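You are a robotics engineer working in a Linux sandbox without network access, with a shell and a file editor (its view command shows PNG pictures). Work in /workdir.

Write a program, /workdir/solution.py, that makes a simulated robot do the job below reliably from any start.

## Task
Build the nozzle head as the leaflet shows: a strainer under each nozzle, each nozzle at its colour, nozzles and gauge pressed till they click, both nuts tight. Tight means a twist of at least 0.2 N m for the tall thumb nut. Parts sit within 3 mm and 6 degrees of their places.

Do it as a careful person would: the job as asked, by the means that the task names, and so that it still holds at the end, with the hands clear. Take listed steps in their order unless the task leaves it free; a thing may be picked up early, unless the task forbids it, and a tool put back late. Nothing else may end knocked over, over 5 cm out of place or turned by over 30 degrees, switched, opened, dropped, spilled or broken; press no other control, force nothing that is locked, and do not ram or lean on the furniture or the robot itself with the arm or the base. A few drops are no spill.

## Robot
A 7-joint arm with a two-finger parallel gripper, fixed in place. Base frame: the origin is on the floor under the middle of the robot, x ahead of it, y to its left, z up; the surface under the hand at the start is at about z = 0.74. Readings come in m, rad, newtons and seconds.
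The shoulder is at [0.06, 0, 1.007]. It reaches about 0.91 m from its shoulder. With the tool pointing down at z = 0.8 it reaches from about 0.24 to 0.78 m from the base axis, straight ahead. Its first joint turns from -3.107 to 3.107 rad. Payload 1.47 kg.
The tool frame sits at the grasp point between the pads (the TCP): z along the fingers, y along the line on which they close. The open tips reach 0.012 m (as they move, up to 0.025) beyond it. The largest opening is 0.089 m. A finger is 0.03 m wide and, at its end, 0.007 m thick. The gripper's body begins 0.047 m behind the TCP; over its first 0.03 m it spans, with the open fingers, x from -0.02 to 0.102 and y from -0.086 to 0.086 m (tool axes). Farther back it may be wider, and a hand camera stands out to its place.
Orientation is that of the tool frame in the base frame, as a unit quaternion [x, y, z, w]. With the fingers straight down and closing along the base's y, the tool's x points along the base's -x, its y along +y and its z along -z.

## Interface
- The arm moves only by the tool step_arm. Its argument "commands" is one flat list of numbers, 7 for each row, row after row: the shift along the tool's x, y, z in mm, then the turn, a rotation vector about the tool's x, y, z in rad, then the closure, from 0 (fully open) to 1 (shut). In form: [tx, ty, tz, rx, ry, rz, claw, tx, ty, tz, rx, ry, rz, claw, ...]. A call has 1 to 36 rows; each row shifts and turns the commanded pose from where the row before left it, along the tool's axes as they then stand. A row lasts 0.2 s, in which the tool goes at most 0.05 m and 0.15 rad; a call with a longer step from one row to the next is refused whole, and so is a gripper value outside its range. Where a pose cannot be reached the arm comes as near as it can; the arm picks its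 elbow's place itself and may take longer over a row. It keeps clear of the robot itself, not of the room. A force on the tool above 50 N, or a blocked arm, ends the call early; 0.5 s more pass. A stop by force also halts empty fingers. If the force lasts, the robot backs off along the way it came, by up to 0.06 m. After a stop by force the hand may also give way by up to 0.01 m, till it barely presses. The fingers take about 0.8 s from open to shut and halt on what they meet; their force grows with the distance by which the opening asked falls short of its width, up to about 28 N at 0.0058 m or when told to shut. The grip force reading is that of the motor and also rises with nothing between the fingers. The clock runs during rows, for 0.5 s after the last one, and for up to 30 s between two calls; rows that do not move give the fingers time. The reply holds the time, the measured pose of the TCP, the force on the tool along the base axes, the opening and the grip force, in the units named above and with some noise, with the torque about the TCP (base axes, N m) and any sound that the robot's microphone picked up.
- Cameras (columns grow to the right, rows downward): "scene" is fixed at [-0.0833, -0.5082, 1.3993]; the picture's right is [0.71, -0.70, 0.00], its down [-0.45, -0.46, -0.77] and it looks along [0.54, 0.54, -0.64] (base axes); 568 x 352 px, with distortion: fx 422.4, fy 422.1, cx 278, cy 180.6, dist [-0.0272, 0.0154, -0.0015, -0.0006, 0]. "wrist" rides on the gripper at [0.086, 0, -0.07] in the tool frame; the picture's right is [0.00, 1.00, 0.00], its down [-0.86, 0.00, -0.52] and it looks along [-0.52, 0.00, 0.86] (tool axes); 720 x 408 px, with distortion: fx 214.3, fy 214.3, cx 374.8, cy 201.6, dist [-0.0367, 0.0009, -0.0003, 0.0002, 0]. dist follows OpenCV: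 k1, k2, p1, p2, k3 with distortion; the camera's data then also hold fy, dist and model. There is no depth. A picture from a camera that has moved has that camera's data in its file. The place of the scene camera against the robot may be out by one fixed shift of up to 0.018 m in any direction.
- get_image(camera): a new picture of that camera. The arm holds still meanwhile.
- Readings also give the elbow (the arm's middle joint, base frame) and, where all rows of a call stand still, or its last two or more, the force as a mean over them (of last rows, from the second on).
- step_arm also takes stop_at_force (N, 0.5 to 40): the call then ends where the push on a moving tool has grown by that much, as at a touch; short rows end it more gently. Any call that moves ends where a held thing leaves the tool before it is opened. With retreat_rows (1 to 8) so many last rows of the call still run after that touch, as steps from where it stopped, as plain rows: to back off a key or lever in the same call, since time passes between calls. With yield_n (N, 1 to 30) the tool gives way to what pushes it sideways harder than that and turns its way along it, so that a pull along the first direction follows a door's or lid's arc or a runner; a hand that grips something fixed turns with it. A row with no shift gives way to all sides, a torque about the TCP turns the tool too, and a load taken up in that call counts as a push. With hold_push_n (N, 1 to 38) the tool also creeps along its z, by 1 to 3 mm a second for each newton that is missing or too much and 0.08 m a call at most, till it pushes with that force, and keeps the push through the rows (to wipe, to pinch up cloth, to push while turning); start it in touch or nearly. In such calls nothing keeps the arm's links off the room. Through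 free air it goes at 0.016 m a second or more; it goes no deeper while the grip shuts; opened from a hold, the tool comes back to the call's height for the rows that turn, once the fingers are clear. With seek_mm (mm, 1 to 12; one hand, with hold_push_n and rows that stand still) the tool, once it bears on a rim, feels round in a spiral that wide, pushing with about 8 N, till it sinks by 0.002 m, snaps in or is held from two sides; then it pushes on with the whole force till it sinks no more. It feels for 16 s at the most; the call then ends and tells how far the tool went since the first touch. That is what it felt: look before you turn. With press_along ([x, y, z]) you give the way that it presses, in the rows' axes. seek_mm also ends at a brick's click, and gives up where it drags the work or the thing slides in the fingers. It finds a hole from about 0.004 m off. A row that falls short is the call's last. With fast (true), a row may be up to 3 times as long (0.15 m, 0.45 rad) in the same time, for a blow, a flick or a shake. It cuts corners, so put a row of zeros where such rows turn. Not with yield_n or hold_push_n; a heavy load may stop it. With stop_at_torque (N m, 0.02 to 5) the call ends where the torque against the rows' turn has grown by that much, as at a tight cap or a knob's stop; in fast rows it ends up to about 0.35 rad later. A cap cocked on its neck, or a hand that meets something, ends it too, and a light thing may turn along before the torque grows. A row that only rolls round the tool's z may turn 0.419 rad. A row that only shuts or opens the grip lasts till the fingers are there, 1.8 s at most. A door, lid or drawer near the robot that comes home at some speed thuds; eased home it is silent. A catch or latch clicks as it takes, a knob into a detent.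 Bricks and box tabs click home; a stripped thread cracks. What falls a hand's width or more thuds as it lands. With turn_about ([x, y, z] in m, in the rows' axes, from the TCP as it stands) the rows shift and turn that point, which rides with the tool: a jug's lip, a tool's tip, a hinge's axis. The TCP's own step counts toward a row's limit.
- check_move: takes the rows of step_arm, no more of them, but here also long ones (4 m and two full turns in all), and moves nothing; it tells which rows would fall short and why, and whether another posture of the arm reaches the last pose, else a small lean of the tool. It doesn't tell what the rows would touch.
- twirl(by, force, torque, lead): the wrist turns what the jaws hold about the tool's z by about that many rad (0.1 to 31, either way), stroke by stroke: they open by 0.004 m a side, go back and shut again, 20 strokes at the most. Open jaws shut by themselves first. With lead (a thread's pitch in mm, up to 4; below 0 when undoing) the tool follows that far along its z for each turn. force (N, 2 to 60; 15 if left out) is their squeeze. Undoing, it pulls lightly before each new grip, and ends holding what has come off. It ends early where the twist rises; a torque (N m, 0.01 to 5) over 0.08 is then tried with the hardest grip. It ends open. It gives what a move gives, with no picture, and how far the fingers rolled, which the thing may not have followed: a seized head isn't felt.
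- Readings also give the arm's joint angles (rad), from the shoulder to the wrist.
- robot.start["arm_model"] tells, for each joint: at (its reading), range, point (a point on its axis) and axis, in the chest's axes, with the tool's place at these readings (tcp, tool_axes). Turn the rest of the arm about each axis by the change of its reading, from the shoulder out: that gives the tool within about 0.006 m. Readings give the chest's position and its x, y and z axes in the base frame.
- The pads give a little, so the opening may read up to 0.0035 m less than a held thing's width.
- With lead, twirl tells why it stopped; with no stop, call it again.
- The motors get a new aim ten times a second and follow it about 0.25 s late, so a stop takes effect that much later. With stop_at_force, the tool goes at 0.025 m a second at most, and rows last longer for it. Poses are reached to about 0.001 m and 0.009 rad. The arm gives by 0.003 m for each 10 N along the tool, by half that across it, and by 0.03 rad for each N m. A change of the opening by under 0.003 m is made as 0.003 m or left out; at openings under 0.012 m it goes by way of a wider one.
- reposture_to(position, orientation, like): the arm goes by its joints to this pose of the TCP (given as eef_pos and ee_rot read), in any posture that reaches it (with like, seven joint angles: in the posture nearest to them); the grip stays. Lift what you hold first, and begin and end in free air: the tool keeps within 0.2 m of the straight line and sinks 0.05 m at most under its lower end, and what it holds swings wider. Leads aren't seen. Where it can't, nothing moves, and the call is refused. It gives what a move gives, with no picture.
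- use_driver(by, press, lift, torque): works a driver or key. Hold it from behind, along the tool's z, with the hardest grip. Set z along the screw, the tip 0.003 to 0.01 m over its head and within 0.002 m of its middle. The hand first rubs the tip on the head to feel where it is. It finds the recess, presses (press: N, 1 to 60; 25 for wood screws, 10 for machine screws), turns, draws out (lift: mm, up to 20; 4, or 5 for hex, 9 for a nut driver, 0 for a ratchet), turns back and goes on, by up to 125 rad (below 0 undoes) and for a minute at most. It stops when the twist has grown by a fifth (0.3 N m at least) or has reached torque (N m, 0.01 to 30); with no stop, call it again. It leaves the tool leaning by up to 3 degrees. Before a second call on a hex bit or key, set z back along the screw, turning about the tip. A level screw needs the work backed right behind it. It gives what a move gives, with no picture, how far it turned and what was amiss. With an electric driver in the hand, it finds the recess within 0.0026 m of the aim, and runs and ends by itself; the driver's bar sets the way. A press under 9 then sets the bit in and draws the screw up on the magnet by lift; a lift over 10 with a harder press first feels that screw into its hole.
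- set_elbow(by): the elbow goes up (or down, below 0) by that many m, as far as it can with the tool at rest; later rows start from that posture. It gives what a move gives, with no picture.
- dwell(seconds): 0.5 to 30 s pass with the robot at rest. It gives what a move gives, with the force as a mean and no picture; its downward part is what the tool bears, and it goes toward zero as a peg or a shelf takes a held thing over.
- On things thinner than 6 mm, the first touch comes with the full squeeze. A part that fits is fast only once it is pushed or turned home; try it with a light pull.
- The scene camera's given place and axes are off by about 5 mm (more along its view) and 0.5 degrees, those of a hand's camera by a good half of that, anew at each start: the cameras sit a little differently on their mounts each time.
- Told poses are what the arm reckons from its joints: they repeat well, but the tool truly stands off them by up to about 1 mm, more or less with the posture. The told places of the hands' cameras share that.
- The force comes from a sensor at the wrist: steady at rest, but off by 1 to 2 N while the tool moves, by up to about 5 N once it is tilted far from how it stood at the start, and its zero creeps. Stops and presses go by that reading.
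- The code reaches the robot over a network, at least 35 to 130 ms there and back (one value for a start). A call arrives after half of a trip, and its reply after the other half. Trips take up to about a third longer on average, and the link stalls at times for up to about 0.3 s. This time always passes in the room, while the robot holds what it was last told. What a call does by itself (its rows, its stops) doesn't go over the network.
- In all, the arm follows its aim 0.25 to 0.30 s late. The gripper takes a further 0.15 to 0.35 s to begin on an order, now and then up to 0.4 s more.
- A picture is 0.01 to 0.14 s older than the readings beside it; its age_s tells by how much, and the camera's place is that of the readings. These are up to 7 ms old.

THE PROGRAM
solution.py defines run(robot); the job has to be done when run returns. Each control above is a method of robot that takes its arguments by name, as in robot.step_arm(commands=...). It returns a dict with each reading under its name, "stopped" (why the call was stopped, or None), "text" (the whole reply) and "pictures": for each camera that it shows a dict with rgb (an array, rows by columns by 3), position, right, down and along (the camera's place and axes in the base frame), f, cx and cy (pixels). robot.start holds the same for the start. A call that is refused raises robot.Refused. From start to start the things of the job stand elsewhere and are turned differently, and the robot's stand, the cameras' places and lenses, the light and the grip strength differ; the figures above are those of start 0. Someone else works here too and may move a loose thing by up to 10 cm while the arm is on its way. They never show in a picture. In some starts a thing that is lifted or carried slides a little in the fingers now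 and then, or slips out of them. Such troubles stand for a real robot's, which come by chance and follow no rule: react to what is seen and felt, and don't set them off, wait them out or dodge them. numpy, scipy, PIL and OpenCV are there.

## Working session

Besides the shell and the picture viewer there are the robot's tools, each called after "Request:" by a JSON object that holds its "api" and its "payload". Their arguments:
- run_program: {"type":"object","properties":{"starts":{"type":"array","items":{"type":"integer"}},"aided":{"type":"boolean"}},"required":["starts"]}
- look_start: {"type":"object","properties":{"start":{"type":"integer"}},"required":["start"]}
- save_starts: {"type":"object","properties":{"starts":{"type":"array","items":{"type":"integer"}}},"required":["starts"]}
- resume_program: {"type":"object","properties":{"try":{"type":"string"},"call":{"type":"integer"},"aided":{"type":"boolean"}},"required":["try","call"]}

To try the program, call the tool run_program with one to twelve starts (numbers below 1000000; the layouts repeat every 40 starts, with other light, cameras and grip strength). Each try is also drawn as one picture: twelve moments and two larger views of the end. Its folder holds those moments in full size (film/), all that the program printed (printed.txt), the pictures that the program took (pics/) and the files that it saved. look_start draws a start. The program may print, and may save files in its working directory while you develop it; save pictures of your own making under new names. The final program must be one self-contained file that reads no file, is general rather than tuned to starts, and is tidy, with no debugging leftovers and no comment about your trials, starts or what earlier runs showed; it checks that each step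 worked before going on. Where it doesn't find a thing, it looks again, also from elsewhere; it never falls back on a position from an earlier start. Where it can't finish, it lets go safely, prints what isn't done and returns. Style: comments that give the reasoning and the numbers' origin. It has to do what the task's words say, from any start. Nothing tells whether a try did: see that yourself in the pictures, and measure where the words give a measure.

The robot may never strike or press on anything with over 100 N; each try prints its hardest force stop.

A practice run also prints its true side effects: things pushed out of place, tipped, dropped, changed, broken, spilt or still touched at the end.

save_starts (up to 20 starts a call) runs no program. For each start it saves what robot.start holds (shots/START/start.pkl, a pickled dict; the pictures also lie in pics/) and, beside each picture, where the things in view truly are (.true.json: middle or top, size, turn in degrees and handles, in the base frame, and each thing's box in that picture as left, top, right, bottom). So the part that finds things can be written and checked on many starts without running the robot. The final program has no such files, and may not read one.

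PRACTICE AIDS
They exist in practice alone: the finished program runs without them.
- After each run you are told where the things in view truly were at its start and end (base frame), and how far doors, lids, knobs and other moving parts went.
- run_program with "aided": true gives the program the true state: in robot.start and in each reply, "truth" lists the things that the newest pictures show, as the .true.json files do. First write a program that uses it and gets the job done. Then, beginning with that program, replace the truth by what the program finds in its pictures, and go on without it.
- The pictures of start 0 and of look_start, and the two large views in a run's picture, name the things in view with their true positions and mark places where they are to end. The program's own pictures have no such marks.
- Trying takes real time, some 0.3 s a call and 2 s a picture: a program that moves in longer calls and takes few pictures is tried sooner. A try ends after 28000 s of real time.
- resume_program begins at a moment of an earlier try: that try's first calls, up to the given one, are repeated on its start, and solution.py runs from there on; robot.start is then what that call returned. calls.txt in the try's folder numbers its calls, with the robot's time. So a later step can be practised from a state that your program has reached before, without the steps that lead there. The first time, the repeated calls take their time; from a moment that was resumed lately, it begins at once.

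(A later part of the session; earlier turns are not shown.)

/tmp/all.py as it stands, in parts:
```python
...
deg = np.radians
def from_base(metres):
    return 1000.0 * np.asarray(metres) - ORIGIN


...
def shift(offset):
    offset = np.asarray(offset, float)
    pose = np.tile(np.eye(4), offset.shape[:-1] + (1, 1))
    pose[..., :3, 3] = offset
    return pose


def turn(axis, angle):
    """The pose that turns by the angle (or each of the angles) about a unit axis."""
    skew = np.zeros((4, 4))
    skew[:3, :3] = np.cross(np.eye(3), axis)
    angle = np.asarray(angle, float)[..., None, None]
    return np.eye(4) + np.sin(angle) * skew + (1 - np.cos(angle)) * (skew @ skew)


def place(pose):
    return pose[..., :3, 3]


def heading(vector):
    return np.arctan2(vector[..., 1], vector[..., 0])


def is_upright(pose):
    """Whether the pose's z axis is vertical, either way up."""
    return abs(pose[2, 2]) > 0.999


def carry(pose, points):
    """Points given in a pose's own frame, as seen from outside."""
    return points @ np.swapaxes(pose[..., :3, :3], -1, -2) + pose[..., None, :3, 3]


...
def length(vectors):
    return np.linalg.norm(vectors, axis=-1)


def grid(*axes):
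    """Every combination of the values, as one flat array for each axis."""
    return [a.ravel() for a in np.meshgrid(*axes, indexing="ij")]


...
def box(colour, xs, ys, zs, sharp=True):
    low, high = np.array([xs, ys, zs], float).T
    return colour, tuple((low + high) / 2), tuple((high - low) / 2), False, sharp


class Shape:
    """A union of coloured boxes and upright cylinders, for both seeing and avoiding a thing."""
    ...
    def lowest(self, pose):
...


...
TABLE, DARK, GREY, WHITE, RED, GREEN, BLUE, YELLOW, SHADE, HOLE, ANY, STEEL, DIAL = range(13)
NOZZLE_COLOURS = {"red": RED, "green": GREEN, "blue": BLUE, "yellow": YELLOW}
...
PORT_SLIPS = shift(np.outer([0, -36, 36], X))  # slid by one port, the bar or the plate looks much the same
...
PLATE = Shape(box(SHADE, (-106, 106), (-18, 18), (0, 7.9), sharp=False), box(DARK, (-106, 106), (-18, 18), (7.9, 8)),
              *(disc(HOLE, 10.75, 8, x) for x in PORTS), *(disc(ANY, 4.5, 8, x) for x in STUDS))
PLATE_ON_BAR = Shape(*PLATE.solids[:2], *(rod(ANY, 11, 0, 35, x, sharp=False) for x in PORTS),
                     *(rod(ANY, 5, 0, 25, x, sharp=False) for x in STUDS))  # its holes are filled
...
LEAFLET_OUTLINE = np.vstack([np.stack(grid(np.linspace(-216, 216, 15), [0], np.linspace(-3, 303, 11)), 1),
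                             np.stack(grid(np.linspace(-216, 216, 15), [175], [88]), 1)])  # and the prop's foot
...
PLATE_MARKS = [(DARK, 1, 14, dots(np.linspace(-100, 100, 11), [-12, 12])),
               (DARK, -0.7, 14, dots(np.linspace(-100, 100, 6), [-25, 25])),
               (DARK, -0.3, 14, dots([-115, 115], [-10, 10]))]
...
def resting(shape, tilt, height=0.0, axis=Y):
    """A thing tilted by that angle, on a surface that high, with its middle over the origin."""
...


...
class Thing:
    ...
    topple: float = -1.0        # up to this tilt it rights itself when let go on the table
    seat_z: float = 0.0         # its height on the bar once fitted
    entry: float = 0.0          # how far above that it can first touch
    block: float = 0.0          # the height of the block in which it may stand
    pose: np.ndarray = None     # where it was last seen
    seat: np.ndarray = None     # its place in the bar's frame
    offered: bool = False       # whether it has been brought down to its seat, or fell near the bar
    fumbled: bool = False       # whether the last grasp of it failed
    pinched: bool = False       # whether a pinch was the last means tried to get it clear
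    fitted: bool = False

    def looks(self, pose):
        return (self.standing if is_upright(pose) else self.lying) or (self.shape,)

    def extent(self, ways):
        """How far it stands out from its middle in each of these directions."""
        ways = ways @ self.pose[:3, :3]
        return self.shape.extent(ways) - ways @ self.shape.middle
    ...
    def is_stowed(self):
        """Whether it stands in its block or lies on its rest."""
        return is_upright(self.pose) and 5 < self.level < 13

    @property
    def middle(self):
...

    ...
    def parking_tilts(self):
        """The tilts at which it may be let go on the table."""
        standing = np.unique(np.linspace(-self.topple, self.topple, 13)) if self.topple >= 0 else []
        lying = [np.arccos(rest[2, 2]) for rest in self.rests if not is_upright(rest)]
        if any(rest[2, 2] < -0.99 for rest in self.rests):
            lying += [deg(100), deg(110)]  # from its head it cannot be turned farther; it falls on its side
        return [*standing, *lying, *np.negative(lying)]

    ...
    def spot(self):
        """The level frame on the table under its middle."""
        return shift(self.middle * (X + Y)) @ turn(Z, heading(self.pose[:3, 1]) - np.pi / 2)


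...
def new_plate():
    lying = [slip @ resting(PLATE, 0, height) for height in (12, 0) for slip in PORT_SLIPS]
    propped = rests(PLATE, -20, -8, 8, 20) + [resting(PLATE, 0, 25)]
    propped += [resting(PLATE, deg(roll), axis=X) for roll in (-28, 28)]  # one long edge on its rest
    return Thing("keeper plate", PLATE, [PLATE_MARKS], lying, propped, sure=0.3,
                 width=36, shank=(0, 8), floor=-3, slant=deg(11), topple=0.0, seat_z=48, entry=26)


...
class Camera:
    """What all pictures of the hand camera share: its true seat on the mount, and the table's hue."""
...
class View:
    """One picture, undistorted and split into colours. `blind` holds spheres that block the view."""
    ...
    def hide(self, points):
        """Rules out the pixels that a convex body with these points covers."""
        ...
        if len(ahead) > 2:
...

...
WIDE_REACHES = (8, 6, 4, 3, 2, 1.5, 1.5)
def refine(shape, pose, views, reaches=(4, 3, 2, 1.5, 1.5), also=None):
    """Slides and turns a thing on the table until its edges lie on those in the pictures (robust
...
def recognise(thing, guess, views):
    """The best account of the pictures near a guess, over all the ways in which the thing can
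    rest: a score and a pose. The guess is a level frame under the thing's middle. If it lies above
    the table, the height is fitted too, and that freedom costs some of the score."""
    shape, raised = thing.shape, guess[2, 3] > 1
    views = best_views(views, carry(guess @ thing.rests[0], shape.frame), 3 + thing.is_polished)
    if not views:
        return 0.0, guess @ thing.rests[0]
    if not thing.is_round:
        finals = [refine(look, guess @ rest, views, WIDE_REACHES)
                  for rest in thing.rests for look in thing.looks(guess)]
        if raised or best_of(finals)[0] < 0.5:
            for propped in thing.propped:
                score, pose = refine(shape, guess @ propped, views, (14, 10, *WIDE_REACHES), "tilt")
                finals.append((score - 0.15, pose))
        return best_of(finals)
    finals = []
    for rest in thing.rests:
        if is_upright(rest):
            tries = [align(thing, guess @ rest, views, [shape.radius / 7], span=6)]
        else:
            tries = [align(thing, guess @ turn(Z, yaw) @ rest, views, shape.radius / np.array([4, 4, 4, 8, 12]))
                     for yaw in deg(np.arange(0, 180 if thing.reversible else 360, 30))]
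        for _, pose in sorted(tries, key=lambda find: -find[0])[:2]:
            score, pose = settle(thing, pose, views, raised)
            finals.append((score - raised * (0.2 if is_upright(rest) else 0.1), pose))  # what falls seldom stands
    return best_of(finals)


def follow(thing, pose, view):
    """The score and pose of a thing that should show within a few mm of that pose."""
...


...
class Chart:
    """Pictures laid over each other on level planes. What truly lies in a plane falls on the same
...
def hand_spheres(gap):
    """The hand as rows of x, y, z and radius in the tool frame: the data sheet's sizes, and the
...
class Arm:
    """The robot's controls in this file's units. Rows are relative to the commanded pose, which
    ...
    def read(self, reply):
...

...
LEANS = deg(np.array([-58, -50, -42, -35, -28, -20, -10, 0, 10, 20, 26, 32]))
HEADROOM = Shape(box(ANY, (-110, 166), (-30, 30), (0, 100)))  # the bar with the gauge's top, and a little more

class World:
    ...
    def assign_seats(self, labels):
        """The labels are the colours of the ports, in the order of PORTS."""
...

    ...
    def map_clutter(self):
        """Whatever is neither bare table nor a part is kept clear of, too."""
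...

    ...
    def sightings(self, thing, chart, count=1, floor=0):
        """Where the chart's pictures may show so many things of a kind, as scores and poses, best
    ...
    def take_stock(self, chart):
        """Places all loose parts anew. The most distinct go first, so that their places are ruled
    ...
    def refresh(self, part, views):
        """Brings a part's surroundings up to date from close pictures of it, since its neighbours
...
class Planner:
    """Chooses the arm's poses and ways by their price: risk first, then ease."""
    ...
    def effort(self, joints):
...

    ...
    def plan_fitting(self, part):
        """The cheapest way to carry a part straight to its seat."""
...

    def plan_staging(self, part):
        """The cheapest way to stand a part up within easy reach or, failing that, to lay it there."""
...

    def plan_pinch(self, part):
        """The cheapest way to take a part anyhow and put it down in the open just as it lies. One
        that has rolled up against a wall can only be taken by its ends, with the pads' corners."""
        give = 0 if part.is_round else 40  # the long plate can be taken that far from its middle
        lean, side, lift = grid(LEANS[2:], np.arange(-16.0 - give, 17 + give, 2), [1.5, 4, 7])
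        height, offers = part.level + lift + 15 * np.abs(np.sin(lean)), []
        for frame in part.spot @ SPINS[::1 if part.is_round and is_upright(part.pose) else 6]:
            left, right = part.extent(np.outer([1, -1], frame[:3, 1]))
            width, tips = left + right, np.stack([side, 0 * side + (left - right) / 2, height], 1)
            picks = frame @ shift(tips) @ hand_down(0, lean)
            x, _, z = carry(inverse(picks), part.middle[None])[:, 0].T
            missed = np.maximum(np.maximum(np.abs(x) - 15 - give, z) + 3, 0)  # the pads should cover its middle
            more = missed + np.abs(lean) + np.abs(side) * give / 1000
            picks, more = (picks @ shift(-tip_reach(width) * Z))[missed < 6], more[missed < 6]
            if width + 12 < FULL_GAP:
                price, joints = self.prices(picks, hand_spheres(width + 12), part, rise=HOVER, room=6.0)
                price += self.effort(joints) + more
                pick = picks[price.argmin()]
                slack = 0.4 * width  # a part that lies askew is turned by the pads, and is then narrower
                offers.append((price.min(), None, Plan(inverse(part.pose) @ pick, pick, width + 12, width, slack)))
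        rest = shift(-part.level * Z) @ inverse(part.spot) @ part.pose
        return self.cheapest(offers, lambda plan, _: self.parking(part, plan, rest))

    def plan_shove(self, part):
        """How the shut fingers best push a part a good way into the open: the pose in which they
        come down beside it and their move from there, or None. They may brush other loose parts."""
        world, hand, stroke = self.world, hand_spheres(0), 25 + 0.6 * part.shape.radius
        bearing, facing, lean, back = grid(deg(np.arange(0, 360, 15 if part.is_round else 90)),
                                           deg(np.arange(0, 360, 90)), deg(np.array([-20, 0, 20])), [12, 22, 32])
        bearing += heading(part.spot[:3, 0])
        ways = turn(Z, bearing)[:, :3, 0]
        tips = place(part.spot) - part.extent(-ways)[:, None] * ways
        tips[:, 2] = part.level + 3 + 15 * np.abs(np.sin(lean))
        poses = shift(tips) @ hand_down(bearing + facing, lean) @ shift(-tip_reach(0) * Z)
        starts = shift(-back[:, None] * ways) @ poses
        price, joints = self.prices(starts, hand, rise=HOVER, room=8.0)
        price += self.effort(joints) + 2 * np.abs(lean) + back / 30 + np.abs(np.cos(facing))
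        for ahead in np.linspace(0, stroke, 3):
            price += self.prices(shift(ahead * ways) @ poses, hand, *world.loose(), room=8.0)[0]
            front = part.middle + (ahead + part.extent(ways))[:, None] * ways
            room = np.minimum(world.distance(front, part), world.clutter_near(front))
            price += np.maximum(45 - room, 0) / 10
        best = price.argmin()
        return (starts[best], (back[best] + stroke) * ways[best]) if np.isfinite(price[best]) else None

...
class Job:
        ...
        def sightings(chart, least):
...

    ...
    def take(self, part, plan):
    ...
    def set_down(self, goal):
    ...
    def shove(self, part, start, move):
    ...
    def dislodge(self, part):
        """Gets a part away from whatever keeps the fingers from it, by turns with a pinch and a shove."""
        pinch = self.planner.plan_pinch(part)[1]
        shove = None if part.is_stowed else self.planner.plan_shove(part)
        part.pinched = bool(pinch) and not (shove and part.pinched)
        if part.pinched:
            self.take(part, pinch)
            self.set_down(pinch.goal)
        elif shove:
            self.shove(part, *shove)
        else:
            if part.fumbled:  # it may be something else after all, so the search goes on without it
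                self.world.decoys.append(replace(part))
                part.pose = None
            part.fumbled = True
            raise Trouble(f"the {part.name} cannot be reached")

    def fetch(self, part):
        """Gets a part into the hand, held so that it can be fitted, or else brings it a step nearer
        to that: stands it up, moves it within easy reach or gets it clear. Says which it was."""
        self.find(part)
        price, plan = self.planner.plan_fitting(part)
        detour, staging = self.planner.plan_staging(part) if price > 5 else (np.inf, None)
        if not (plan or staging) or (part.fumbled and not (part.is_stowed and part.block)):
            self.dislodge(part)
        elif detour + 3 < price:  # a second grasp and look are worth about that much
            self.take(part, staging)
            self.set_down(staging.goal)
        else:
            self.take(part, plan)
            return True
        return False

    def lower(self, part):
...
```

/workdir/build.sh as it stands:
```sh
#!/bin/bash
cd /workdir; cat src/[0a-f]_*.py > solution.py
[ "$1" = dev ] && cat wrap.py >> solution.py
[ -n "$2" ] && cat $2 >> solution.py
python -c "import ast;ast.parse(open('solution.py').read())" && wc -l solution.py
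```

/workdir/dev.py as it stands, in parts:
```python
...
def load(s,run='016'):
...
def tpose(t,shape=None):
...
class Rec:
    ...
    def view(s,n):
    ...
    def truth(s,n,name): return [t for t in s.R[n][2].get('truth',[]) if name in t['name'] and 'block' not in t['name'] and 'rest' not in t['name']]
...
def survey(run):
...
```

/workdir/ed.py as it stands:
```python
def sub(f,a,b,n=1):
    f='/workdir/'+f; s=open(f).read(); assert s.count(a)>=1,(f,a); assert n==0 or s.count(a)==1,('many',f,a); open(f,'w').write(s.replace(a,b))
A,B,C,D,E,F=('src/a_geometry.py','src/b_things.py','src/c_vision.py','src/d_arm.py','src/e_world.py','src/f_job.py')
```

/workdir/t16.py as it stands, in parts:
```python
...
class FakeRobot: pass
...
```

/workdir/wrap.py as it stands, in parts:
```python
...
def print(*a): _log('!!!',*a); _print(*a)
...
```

View /workdir/o.png

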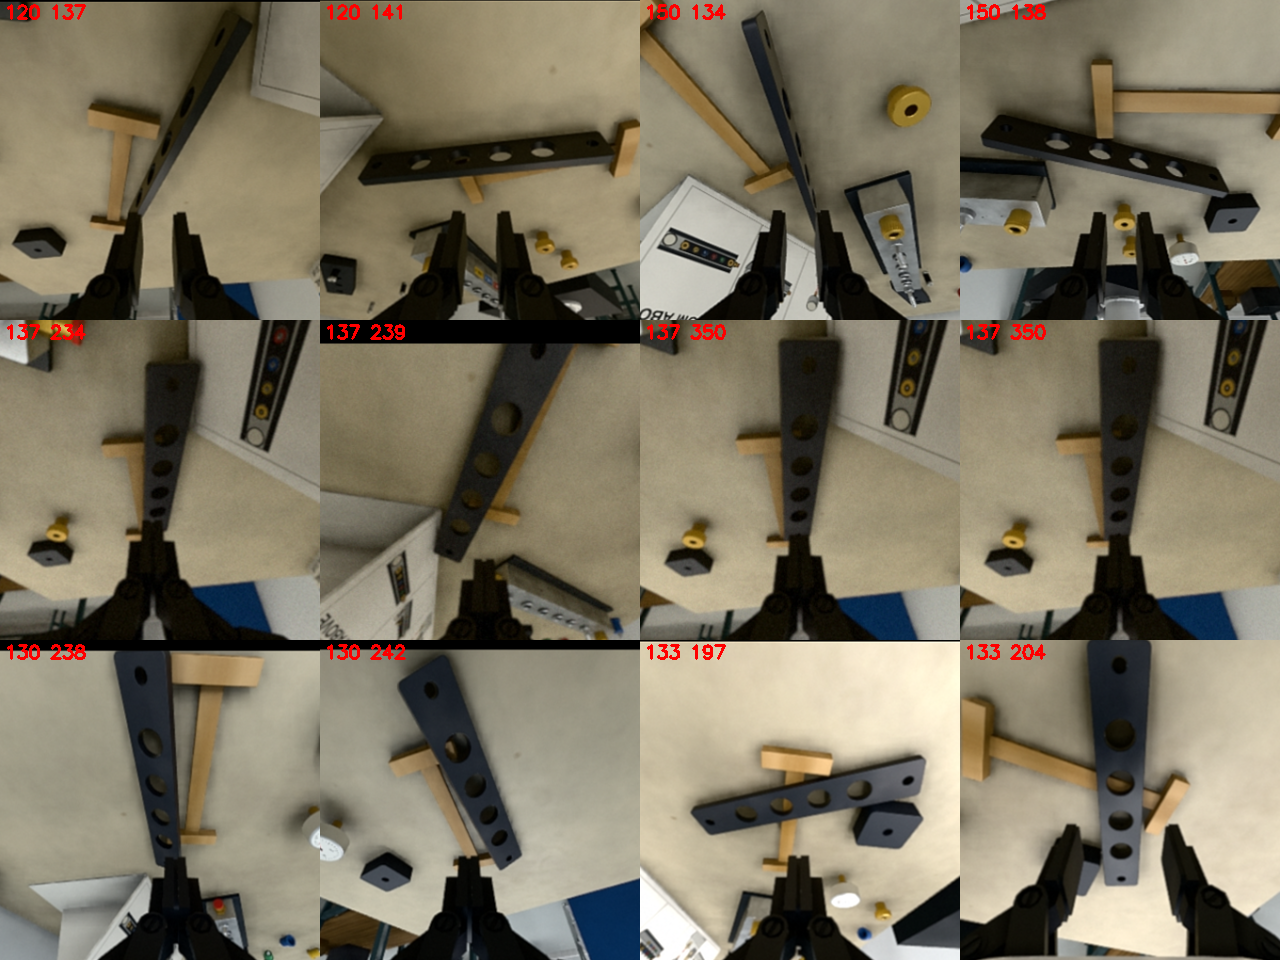

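```bash
cd /workdir; export OMP_NUM_THREADS=1 OPENBLAS_NUM_THREADS=1; cat > t102.py <<'E'
# dataset of close plate views (true) and of dark look-alikes (junk)
from dev import *
import dev
D=[]
def pack(v): return (v.lens,v.pose,cv2.imencode('.png',v.rgb)[1],cv2.imencode('.png',v.clear)[1],cv2.imencode('.png',v.past_hand)[1],v.camera.table_hue,v.camera.table_light)
for d in sorted(glob.glob('runs/02[67]_start*')+glob.glob('runs/03[01]_start*')):
    L=open(d+'/log.txt').read().splitlines(); r=Rec(d[5:])
    if not hasattr(r,'cal') or r.cal[0]<.5: print('skip',d); continue
    seen=set(); nj=0
    leaf=[t for n in r.pics[:12] for t in r.truth(n,'leaflet')]
    for l in L:
        m=re.match(r'\[ *(\d+) .*recognise (keeper plate|strainer|gauge) f0 ([-0-9.]+)',l)
        if not m or int(m[1]) in seen: continue
        n=int(m[1]); seen.add(n); ns=[k for k in r.pics if k<=n][-2:]
        T=r.R[ns[-1]][2].get('truth',[])
        if m[2]=='keeper plate':
            t=[t for t in T if t['name']=='keeper plate']
            if not t: continue
            V=[r.view(k) for k in ns]; c=from_base(t[0]['centre'])
            if max(length(place(v.pose)-c) for v in V)>300: continue
            D.append(dict(run=d[5:],ns=ns,views=[pack(v) for v in V],t=t[0],kind='true',logged=float(m[3])))
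        elif nj<2:
            V=[r.view(k) for k in ns]
            for t in T:
                if t['name'] in('strainer block','gauge block','manifold bar') and max(length(place(v.pose)-from_base(t['centre'])) for v in V)<230 and nj<2:
                    if leaf:
                        for v in V: v.hide(carry(tpose(leaf[0]),LEAFLET_OUTLINE))
                    D.append(dict(run=d[5:],ns=ns,views=[pack(v) for v in V],t=t,kind='junk')); nj+=1
pickle.dump(D,open('plates.pkl','wb'))
import collections
print(len(D),collections.Counter((d['kind'],d['t']['name'],min(d['t']['tilt'],180-d['t']['tilt'])//10*10) for d in D))
print([d['t'] for d in D if d['t']['name']=='strainer block'][:1])
E
time python t102.py
```

```text
skip runs/026_start12
344 Counter({('true', 'keeper plate', 0): 206, ('junk', 'strainer block', 0): 58, ('true', 'keeper plate', 20): 46, ('true', 'keeper plate', 10): 11, ('junk', 'manifold bar', 0): 10, ('true', 'keeper plate', 90): 10, ('true', 'keeper plate', 30): 3})
[{'name': 'strainer block', 'centre': [0.218, 0.67, 0.748], 'size': [0.174, 0.052, 0.016], 'yaw': -42.0, 'tilt': 0, 'foot_top_z': [0.74, 0.756]}]
real	1m19.056s
user	1m20.950s
sys	0m4.100s
```

```bash
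cd /workdir; export OMP_NUM_THREADS=1 OPENBLAS_NUM_THREADS=1; cat > t103.py <<'E'
from dev import *
import sys
D=pickle.load(open('plates.pkl','rb'))
def mk(d):
    V=[]
    for lens,pose,rgb,clear,ph,hue,light in d['views']:
        v=View.__new__(View); v.camera=Camera(); v.camera.table_hue,v.camera.table_light=hue,light; v.lens=lens; v.told=pose
        v.rgb=cv2.imdecode(rgb,1); v.clear=cv2.imdecode(clear,0); v.past_hand=cv2.imdecode(ph,0); V.append(v)
    return V
BLANK=Shape(box(DARK,(-106,106),(-18,18),(0,8)))
TOP=Shape(*PLATE.solids[:2])
def guess(d,rng):
    c=from_base(d['t']['centre']); c[2]=0
    return shift(c+np.r_[rng.normal(0,3,2),0])@turn(Z,deg(d['t']['yaw']+rng.normal(0,1.5)))
if __name__=='__main__':
    k=int(sys.argv[1]); rng=np.random.default_rng(k); P=new_plate(); out=[]
    for i,d in enumerate(D):
        if i%2!=k: continue
        if d['kind']=='true' and d['t']['tilt']%180<3 and i%8>1: continue
        if from_base(d['t']['centre'])[2]>36 and d['kind']=='true': continue
        V=mk(d); g=guess(d,rng); H=[]
        for rest in P.rests: H.append(('flat',*refine(PLATE,g@rest,V,WIDE_REACHES)))
        for rest in P.propped: H.append(('prop',*refine(PLATE,g@rest,V,(14,10,*WIDE_REACHES),'tilt')))
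        H.append(('edge',*refine(BLANK,g@resting(PLATE,deg(90),axis=X),V,WIDE_REACHES)))
        out.append((i,[(n,s,refine(BLANK,p,V,(1.5,))[0],refine(TOP,p,V,(1.5,))[0],p) for n,s,p in H]))
    pickle.dump(out,open(f'/tmp/o103_{k}.pkl','wb'))
E
(time python t103.py 0) 2>&1 | tail -3 & python t103.py 1; wait
cat > t104.py <<'E'
from t103 import *
O=sorted(pickle.load(open('/tmp/o103_0.pkl','rb'))+pickle.load(open('/tmp/o103_1.pkl','rb')),key=lambda o:o[0])
def good(d,p):
    t=d['t']; e=carry(p,PLATE.middle[None])[0]-from_base(t['centre']); tt=min(t['tilt'],180-t['tilt'])
    return length(e[:2])<3 and abs(e[2])<3.5 and abs(np.degrees(np.arccos(abs(p[2,2])))-tt)<6
for name,f in {'now':lambda n,s,b,t:s-.15*(n=='prop')-9*(n=='edge'),'now+edge':lambda n,s,b,t:s-.15*(n!='flat'),
   'blank':lambda n,s,b,t:(s+b)/2-.15*(n!='flat'),'top':lambda n,s,b,t:(s+(b if n=='edge' else t))/2-.15*(n!='flat'),
   'top.1':lambda n,s,b,t:(s+(b if n=='edge' else t))/2-.1*(n!='flat'),'blank.1':lambda n,s,b,t:(s+b)/2-.1*(n!='flat'),
   'max.1':lambda n,s,b,t:(s+max(b,t))/2-.1*(n!='flat')}.items():
    R={'flat':[],'tilt':[],'edge':[],'junk':[]};W={k:[] for k in R}
    for i,H in O:
        d=D[i]; h=max(H,key=lambda h:f(*h[:4])); s=f(*h[:4]); tt=min(d['t']['tilt'],180-d['t']['tilt'])
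        k='junk' if d['kind']=='junk' else 'flat' if tt<3 else 'edge' if tt>80 else 'tilt'
        (R if k=='junk' or good(d,h[4]) else W)[k].append(s)
    print('==',name)
    for k in R: print('  ',k,len(R[k]),np.percentile(R[k],[0,10,50,90,100]) if R[k] else '','wrong',np.sort(W[k])[::-1])
E
python t104.py
```

```text
real	2m16.798s
user	2m15.029s
sys	0m0.208s
== now
   flat 38 [0.18 0.44 0.59 0.74 0.85] wrong []
   tilt 104 [0.17 0.33 0.49 0.58 0.72] wrong [0.29 0.29 0.25 0.18 0.16]
   edge 2 [0.28 0.28 0.29 0.3  0.3 ] wrong [0.2  0.15 0.13 0.12 0.12 0.12 0.11 0.11]
   junk 68 [0.01 0.03 0.06 0.1  0.18] wrong []
== now+edge
   flat 38 [0.18 0.44 0.59 0.74 0.85] wrong []
   tilt 104 [0.17 0.33 0.49 0.58 0.72] wrong [0.29 0.29 0.25 0.18 0.16]
   edge 10 [0.22 0.23 0.42 0.66 0.72] wrong []
   junk 68 [0.01 0.03 0.06 0.1  0.18] wrong []
== blank
   flat 38 [0.19 0.39 0.53 0.64 0.73] wrong []
   tilt 102 [0.19 0.3  0.41 0.52 0.62] wrong [0.32 0.23 0.21 0.2  0.2  0.18 0.08]
   edge 10 [0.23 0.24 0.42 0.68 0.72] wrong []
   junk 68 [0.   0.03 0.05 0.1  0.13] wrong []
== top
   flat 38 [0.15 0.39 0.51 0.68 0.77] wrong []
   tilt 100 [0.2  0.26 0.43 0.54 0.72] wrong [0.41 0.36 0.27 0.18 0.18 0.16 0.14 0.13 0.07]
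   edge 10 [0.2  0.22 0.42 0.68 0.72] wrong []
   junk 68 [0.   0.03 0.05 0.11 0.22] wrong []
== top.1
   flat 38 [0.15 0.4  0.51 0.68 0.77] wrong []
   tilt 101 [0.1  0.31 0.48 0.59 0.77] wrong [0.41 0.36 0.27 0.18 0.18 0.16 0.16 0.14]
   edge 10 [0.25 0.27 0.47 0.73 0.77] wrong []
   junk 68 [0.   0.03 0.05 0.12 0.22] wrong []
== blank.1
   flat 38 [0.19 0.44 0.53 0.64 0.73] wrong []
   tilt 103 [0.1  0.34 0.46 0.57 0.67] wrong [0.32 0.23 0.21 0.2  0.2  0.18]
   edge 10 [0.28 0.29 0.47 0.73 0.77] wrong []
   junk 68 [0.   0.03 0.05 0.1  0.13] wrong []
== max.1
   flat 38 [0.19 0.45 0.58 0.68 0.77] wrong []
   tilt 103 [0.1  0.36 0.49 0.6  0.77] wrong [0.36 0.27 0.23 0.21 0.2  0.18]
   edge 10 [0.28 0.29 0.47 0.73 0.77] wrong []
   junk 68 [0.   0.03 0.06 0.12 0.22] wrong []
```

```bash
cd /workdir; export OMP_NUM_THREADS=1 OPENBLAS_NUM_THREADS=1; cat > t105.py <<'E'
exec(open('t104.py').read().split('for name,f in')[0])
for name,f in {'-.15':lambda n,s,b,t:s-.15*(n=='prop'),'x.8':lambda n,s,b,t:s*(.8 if n=='prop' else 1),'x.75':lambda n,s,b,t:s*(.75 if n=='prop' else 1),'x.85':lambda n,s,b,t:s*(.85 if n=='prop' else 1)}.items():
    R={'flat':[],'tilt':[],'edge':[],'junk':[]};W={k:[] for k in R}
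    for i,H in O:
        d=D[i]; h=max(H,key=lambda h:f(*h[:4])); s=f(*h[:4]); tt=min(d['t']['tilt'],180-d['t']['tilt'])
        k='junk' if d['kind']=='junk' else 'flat' if tt<3 else 'edge' if tt>80 else 'tilt'
        (R if k=='junk' or good(d,h[4]) else W)[k].append(s)
        if name=='x.8' and (k!='junk' and (s<.3 or not good(d,h[4])) or k=='junk' and s>.2):
            g=[x for x in H if good(d,x[4])]
            print(d['run'],d['ns'],k,d['t']['name'][:8],d['t']['tilt'],'best',h[0],'%.2f'%s,'tilt %.0f'%np.degrees(np.arccos(h[4][2,2])),'true raw',max([round(x[1],2) for x in g],default=None))
    print('==',name)
    for k in R: print('  ',k,len(R[k]),np.percentile(R[k],[0,5,10,50,90,95,100]) if R[k] else '','wrong',np.sort(W[k])[::-1])
E
python t105.py
```

```text
== -.15
   flat 38 [0.18 0.34 0.44 0.59 0.74 0.75 0.85] wrong []
   tilt 104 [0.17 0.3  0.33 0.49 0.58 0.64 0.72] wrong [0.29 0.29 0.25 0.18 0.16]
   edge 10 [0.33 0.35 0.37 0.57 0.81 0.84 0.87] wrong []
   junk 68 [0.01 0.03 0.03 0.06 0.11 0.12 0.2 ] wrong []
026_start14 [475, 477] tilt keeper p 26 best flat 0.18 tilt 0 true raw None
030_start138 [488, 491] tilt keeper p 24 best flat 0.29 tilt 0 true raw 0.28
030_start138 [566, 570] tilt keeper p 24 best prop 0.29 tilt 24 true raw 0.36
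030_start138 [838, 842] tilt keeper p 24 best prop 0.30 tilt 23 true raw 0.37
031_start136 [500, 503] flat keeper p 0 best flat 0.18 tilt 0 true raw 0.19
031_start137 [234, 239] tilt keeper p 13 best prop 0.30 tilt 16 true raw 0.37
031_start137 [344, 350] tilt keeper p 13 best prop 0.25 tilt 13 true raw 0.32
031_start137 [353, 358] tilt keeper p 13 best prop 0.23 tilt 11 true raw 0.29
== x.8
   flat 38 [0.18 0.38 0.45 0.59 0.74 0.75 0.85] wrong []
   tilt 107 [0.23 0.33 0.36 0.5  0.58 0.63 0.7 ] wrong [0.29 0.18]
   edge 10 [0.36 0.36 0.37 0.57 0.81 0.84 0.87] wrong []
   junk 68 [0.01 0.05 0.05 0.08 0.13 0.16 0.2 ] wrong []
== x.75
   flat 38 [0.18 0.36 0.44 0.59 0.74 0.75 0.85] wrong []
   tilt 106 [0.22 0.32 0.34 0.48 0.55 0.59 0.65] wrong [0.29 0.29 0.18]
   edge 10 [0.34 0.35 0.37 0.57 0.81 0.84 0.87] wrong []
   junk 68 [0.01 0.04 0.05 0.07 0.12 0.15 0.2 ] wrong []
== x.85
   flat 37 [0.18 0.44 0.47 0.62 0.74 0.75 0.85] wrong [0.32]
   tilt 107 [0.24 0.35 0.39 0.54 0.62 0.67 0.74] wrong [0.29 0.18]
   edge 10 [0.37 0.38 0.38 0.57 0.81 0.84 0.87] wrong []
   junk 68 [0.01 0.05 0.06 0.08 0.14 0.17 0.2 ] wrong []
```

```bash
cd /workdir; export OMP_NUM_THREADS=1 OPENBLAS_NUM_THREADS=1; cat > e6.py <<'E'
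from ed import *
sub(B,'''PLATE_ON_BAR = Shape(''','''PLATE_OUTLINE = Shape(box(DARK, (-106, 106), (-18, 18), (0, 8)))
PLATE_ON_BAR = Shape(''')
sub(B,'''    lying = [slip @ resting(PLATE, 0, height) for height in (12, 0) for slip in PORT_SLIPS]
''','''    flat = [slip @ resting(PLATE, 0, height) for height in (12, 0) for slip in PORT_SLIPS]
''')
sub(B,'''    return Thing("keeper plate", PLATE, [PLATE_MARKS], lying, propped, sure=0.3,
                 width=36,''','''    return Thing("keeper plate", PLATE, [PLATE_MARKS], flat + [resting(PLATE, deg(90), axis=X)], propped,
                 lying=(PLATE, PLATE_OUTLINE), sure=0.3,
                 width=36,''')
sub(B,'''    pinched: bool = False       # whether a pinch was the last means tried to get it clear
''','''    last_means: str = ""        # by which it was last dislodged, if it has not been carried since
''')
sub(B,'''        return is_upright(self.pose) and 5 < self.level < 13
''','''        return is_upright(self.pose) and 3 < self.level < 13

    @property
    def heel(self):
        """How far the plate leans up on a long edge, from 0 (flat) to 1 (upright); 0 for round parts."""
        return abs(self.pose[2, 1])
''')
sub(B,'''for rest in self.rests if not is_upright(rest)]''','''for rest in self.rests if self.is_round and not is_upright(rest)]''')
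sub(B,'''        return shift(self.middle * (X + Y)) @ turn(Z, heading(self.pose[:3, 1]) - np.pi / 2)
''','''        yaw = heading(self.pose[:3, 1]) - np.pi / 2 if self.is_round else heading(self.pose[:3, 0])
        return shift(self.middle * (X + Y)) @ turn(Z, yaw)
''')
sub(C,'''for rest in thing.rests for look in thing.looks(guess)]''','''for rest in thing.rests for look in thing.looks(rest)]''')
sub(C,'''                finals.append((score - 0.15, pose))
''','''                finals.append((0.8 * score * (shape.lowest(pose) > -4), pose))  # none lies under the table
''')
sub(E,'''                slack = 0.4 * width  # a part that lies askew is turned by the pads, and is then narrower
''','''                slack = width - 4  # a part that lies askew is turned by the pads, and is then narrower
''')
sub(E,'''        come down beside it and their move from there, or None. They may brush other loose parts."""
        world, hand, stroke = self.world, hand_spheres(0), 25 + 0.6 * part.shape.radius
        bearing, facing, lean, back = grid(deg(np.arange(0, 360, 15 if part.is_round else 90)),
                                           deg(np.arange(0, 360, 90)), deg(np.array([-20, 0, 20])), [12, 22, 32])
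''','''        come down beside it and their move from there, or None. They may brush other loose parts.
        A plate that heels is pushed a short way across, by its upper edge, so that it falls flat."""
        world, hand, heels = self.world, hand_spheres(0), part.heel > HEELING
        stroke = 40 if heels else 25 + 0.6 * part.shape.radius
        bearing, facing, lean, back = grid(deg(np.arange(90, 450, 15 if part.is_round else 180 if heels else 90)),
                                           deg(np.arange(0, 360, 90)), deg(np.array([-20, 0, 20])), [12, 22, 32])
''')
sub(E,'''        tips[:, 2] = part.level + 3 + 15 * np.abs(np.sin(lean))
''','''        tips[:, 2] = part.level + 3 + 25 * part.heel + 15 * np.abs(np.sin(lean))
''')
sub(E,'''        price += self.effort(joints) + 2 * np.abs(lean) + back / 30 + np.abs(np.cos(facing))
''','''        price += self.effort(joints) + 2 * np.abs(lean) + back / 30 + np.abs(np.cos(facing))
        price += 20 * np.maximum(-ways @ part.pose[:3, 2] * part.pose[2, 2], 0) * heels  # from its high side
''')
sub(E,'''HEADROOM = ''','''HEELING = 0.25  # past the slope of its cross-section's diagonal, the pads turn a leaning plate on edge
HEADROOM = ''')
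sub(F,'''        """Gets a part away from whatever keeps the fingers from it, by turns with a pinch and a shove."""
''','''        """Gets a part away from whatever keeps the fingers from it, by turns with a pinch and a shove.
        For a plate that heels the shove comes first, and nothing else helps if it stands on edge."""
''')
sub(F,'''        part.pinched = bool(pinch) and not (shove and part.pinched)
        if part.pinched:
            self.take(part, pinch)
            self.set_down(pinch.goal)
        elif shove:
            self.shove(part, *shove)
        else:
''','''        if shove and (not pinch or part.last_means == "pinch" or part.heel > (0.95 if part.last_means else HEELING)):
            part.last_means = "shove"
            self.shove(part, *shove)
        elif pinch:
            part.last_means = "pinch"
            self.take(part, pinch)
            self.set_down(pinch.goal)
        else:
''')
sub(F,'''            self.take(part, plan)
            return True
''','''            self.take(part, plan)
            part.last_means = ""
            return True
''')
E
python e6.py; ./build.sh; cat > t106.py <<'E'
from dev import *
from t16 import FakeRobot,lean
for run,rng_,close in (('031_start120',(142,198),(137,141)),('031_start150',(146,205),(134,138)),('031_start130',(300,360),None),('031_start137',(240,290),(344,350)),('030_start138',(429,483),(411,415))):
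    r,w,ch=survey(run); w.take_stock(ch); w.map_clutter(); w.assign_seats(list(NOZZLE_COLOURS))
    V=[r.view(n) for n in r.pics if rng_[0]<=n<=rng_[1]]
    for v in V: v.hide(r.sheet)
    t=[t for v in V for t in r.truth(v.n,'keeper plate')][-1]; print(run,len(V),from_base(t['centre']),t['tilt'])
    w.plate.pose=None; t0=time.time()
    F=w.sightings(w.plate,Chart(V),2)
    print('  ',[(round(s,2),carry(p,PLATE.middle[None])[0].round(),round(np.degrees(np.arccos(p[2,2])))) for s,p in F[:4]],'%.0f s'%(time.time()-t0))
    if close:
        V=[r.view(n) for n in close]; w.plate.pose=F[0][1] if F else tpose(t,PLATE)
        s,w.plate.pose=recognise(w.plate,w.plate.spot,V); w.refresh(w.plate,V); print('   close %.2f'%s,w.plate.middle.round(),'heel %.2f'%w.plate.heel,'follow',[round(follow(w.plate,w.plate.pose,v)[0],2) for v in V])
        fr=FakeRobot(); fr.start=r.R[0][2]; pl=Planner(Arm(fr),w)
        print('   fit %.1f stage %.1f pinch %.1f'%(pl.plan_fitting(w.plate)[0],pl.plan_staging(w.plate)[0],pl.plan_pinch(w.plate)[0]))
        sh=pl.plan_shove(w.plate); print('   shove',sh and ((carry(sh[0],np.array([[0,0,24.6]]))[0]-w.plate.middle*[1,1,0]).round(),sh[1].round()),'normal',w.plate.pose[:3,2])
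E
python t106.py
```

```text
1991 solution.py
Still running in the background as job /tmp/bash_jobs.1000/4f6d2b9d9e9b (pid 11578).
```

```bash
cd /workdir; cat /tmp/bash_jobs.1000/4f6d2b9d9e9b/stdout; cat /tmp/bash_jobs.1000/4f6d2b9d9e9b/stderr; cat /tmp/bash_jobs.1000/4f6d2b9d9e9b/rc; cat t106.py
```

```text
1991 solution.py
from dev import *
from t16 import FakeRobot,lean
for run,rng_,close in (('031_start120',(142,198),(137,141)),('031_start150',(146,205),(134,138)),('031_start130',(300,360),None),('031_start137',(240,290),(344,350)),('030_start138',(429,483),(411,415))):
    r,w,ch=survey(run); w.take_stock(ch); w.map_clutter(); w.assign_seats(list(NOZZLE_COLOURS))
    V=[r.view(n) for n in r.pics if rng_[0]<=n<=rng_[1]]
    for v in V: v.hide(r.sheet)
    t=[t for v in V for t in r.truth(v.n,'keeper plate')][-1]; print(run,len(V),from_base(t['centre']),t['tilt'])
    w.plate.pose=None; t0=time.time()
    F=w.sightings(w.plate,Chart(V),2)
    print('  ',[(round(s,2),carry(p,PLATE.middle[None])[0].round(),round(np.degrees(np.arccos(p[2,2])))) for s,p in F[:4]],'%.0f s'%(time.time()-t0))
    if close:
        V=[r.view(n) for n in close]; w.plate.pose=F[0][1] if F else tpose(t,PLATE)
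        s,w.plate.pose=recognise(w.plate,w.plate.spot,V); w.refresh(w.plate,V); print('   close %.2f'%s,w.plate.middle.round(),'heel %.2f'%w.plate.heel,'follow',[round(follow(w.plate,w.plate.pose,v)[0],2) for v in V])
        fr=FakeRobot(); fr.start=r.R[0][2]; pl=Planner(Arm(fr),w)
        print('   fit %.1f stage %.1f pinch %.1f'%(pl.plan_fitting(w.plate)[0],pl.plan_staging(w.plate)[0],pl.plan_pinch(w.plate)[0]))
        sh=pl.plan_shove(w.plate); print('   shove',sh and ((carry(sh[0],np.array([[0,0,24.6]]))[0]-w.plate.middle*[1,1,0]).round(),sh[1].round()),'normal',w.plate.pose[:3,2])cat: /tmp/bash_jobs.1000/4f6d2b9d9e9b/rc: No such file or directory
```

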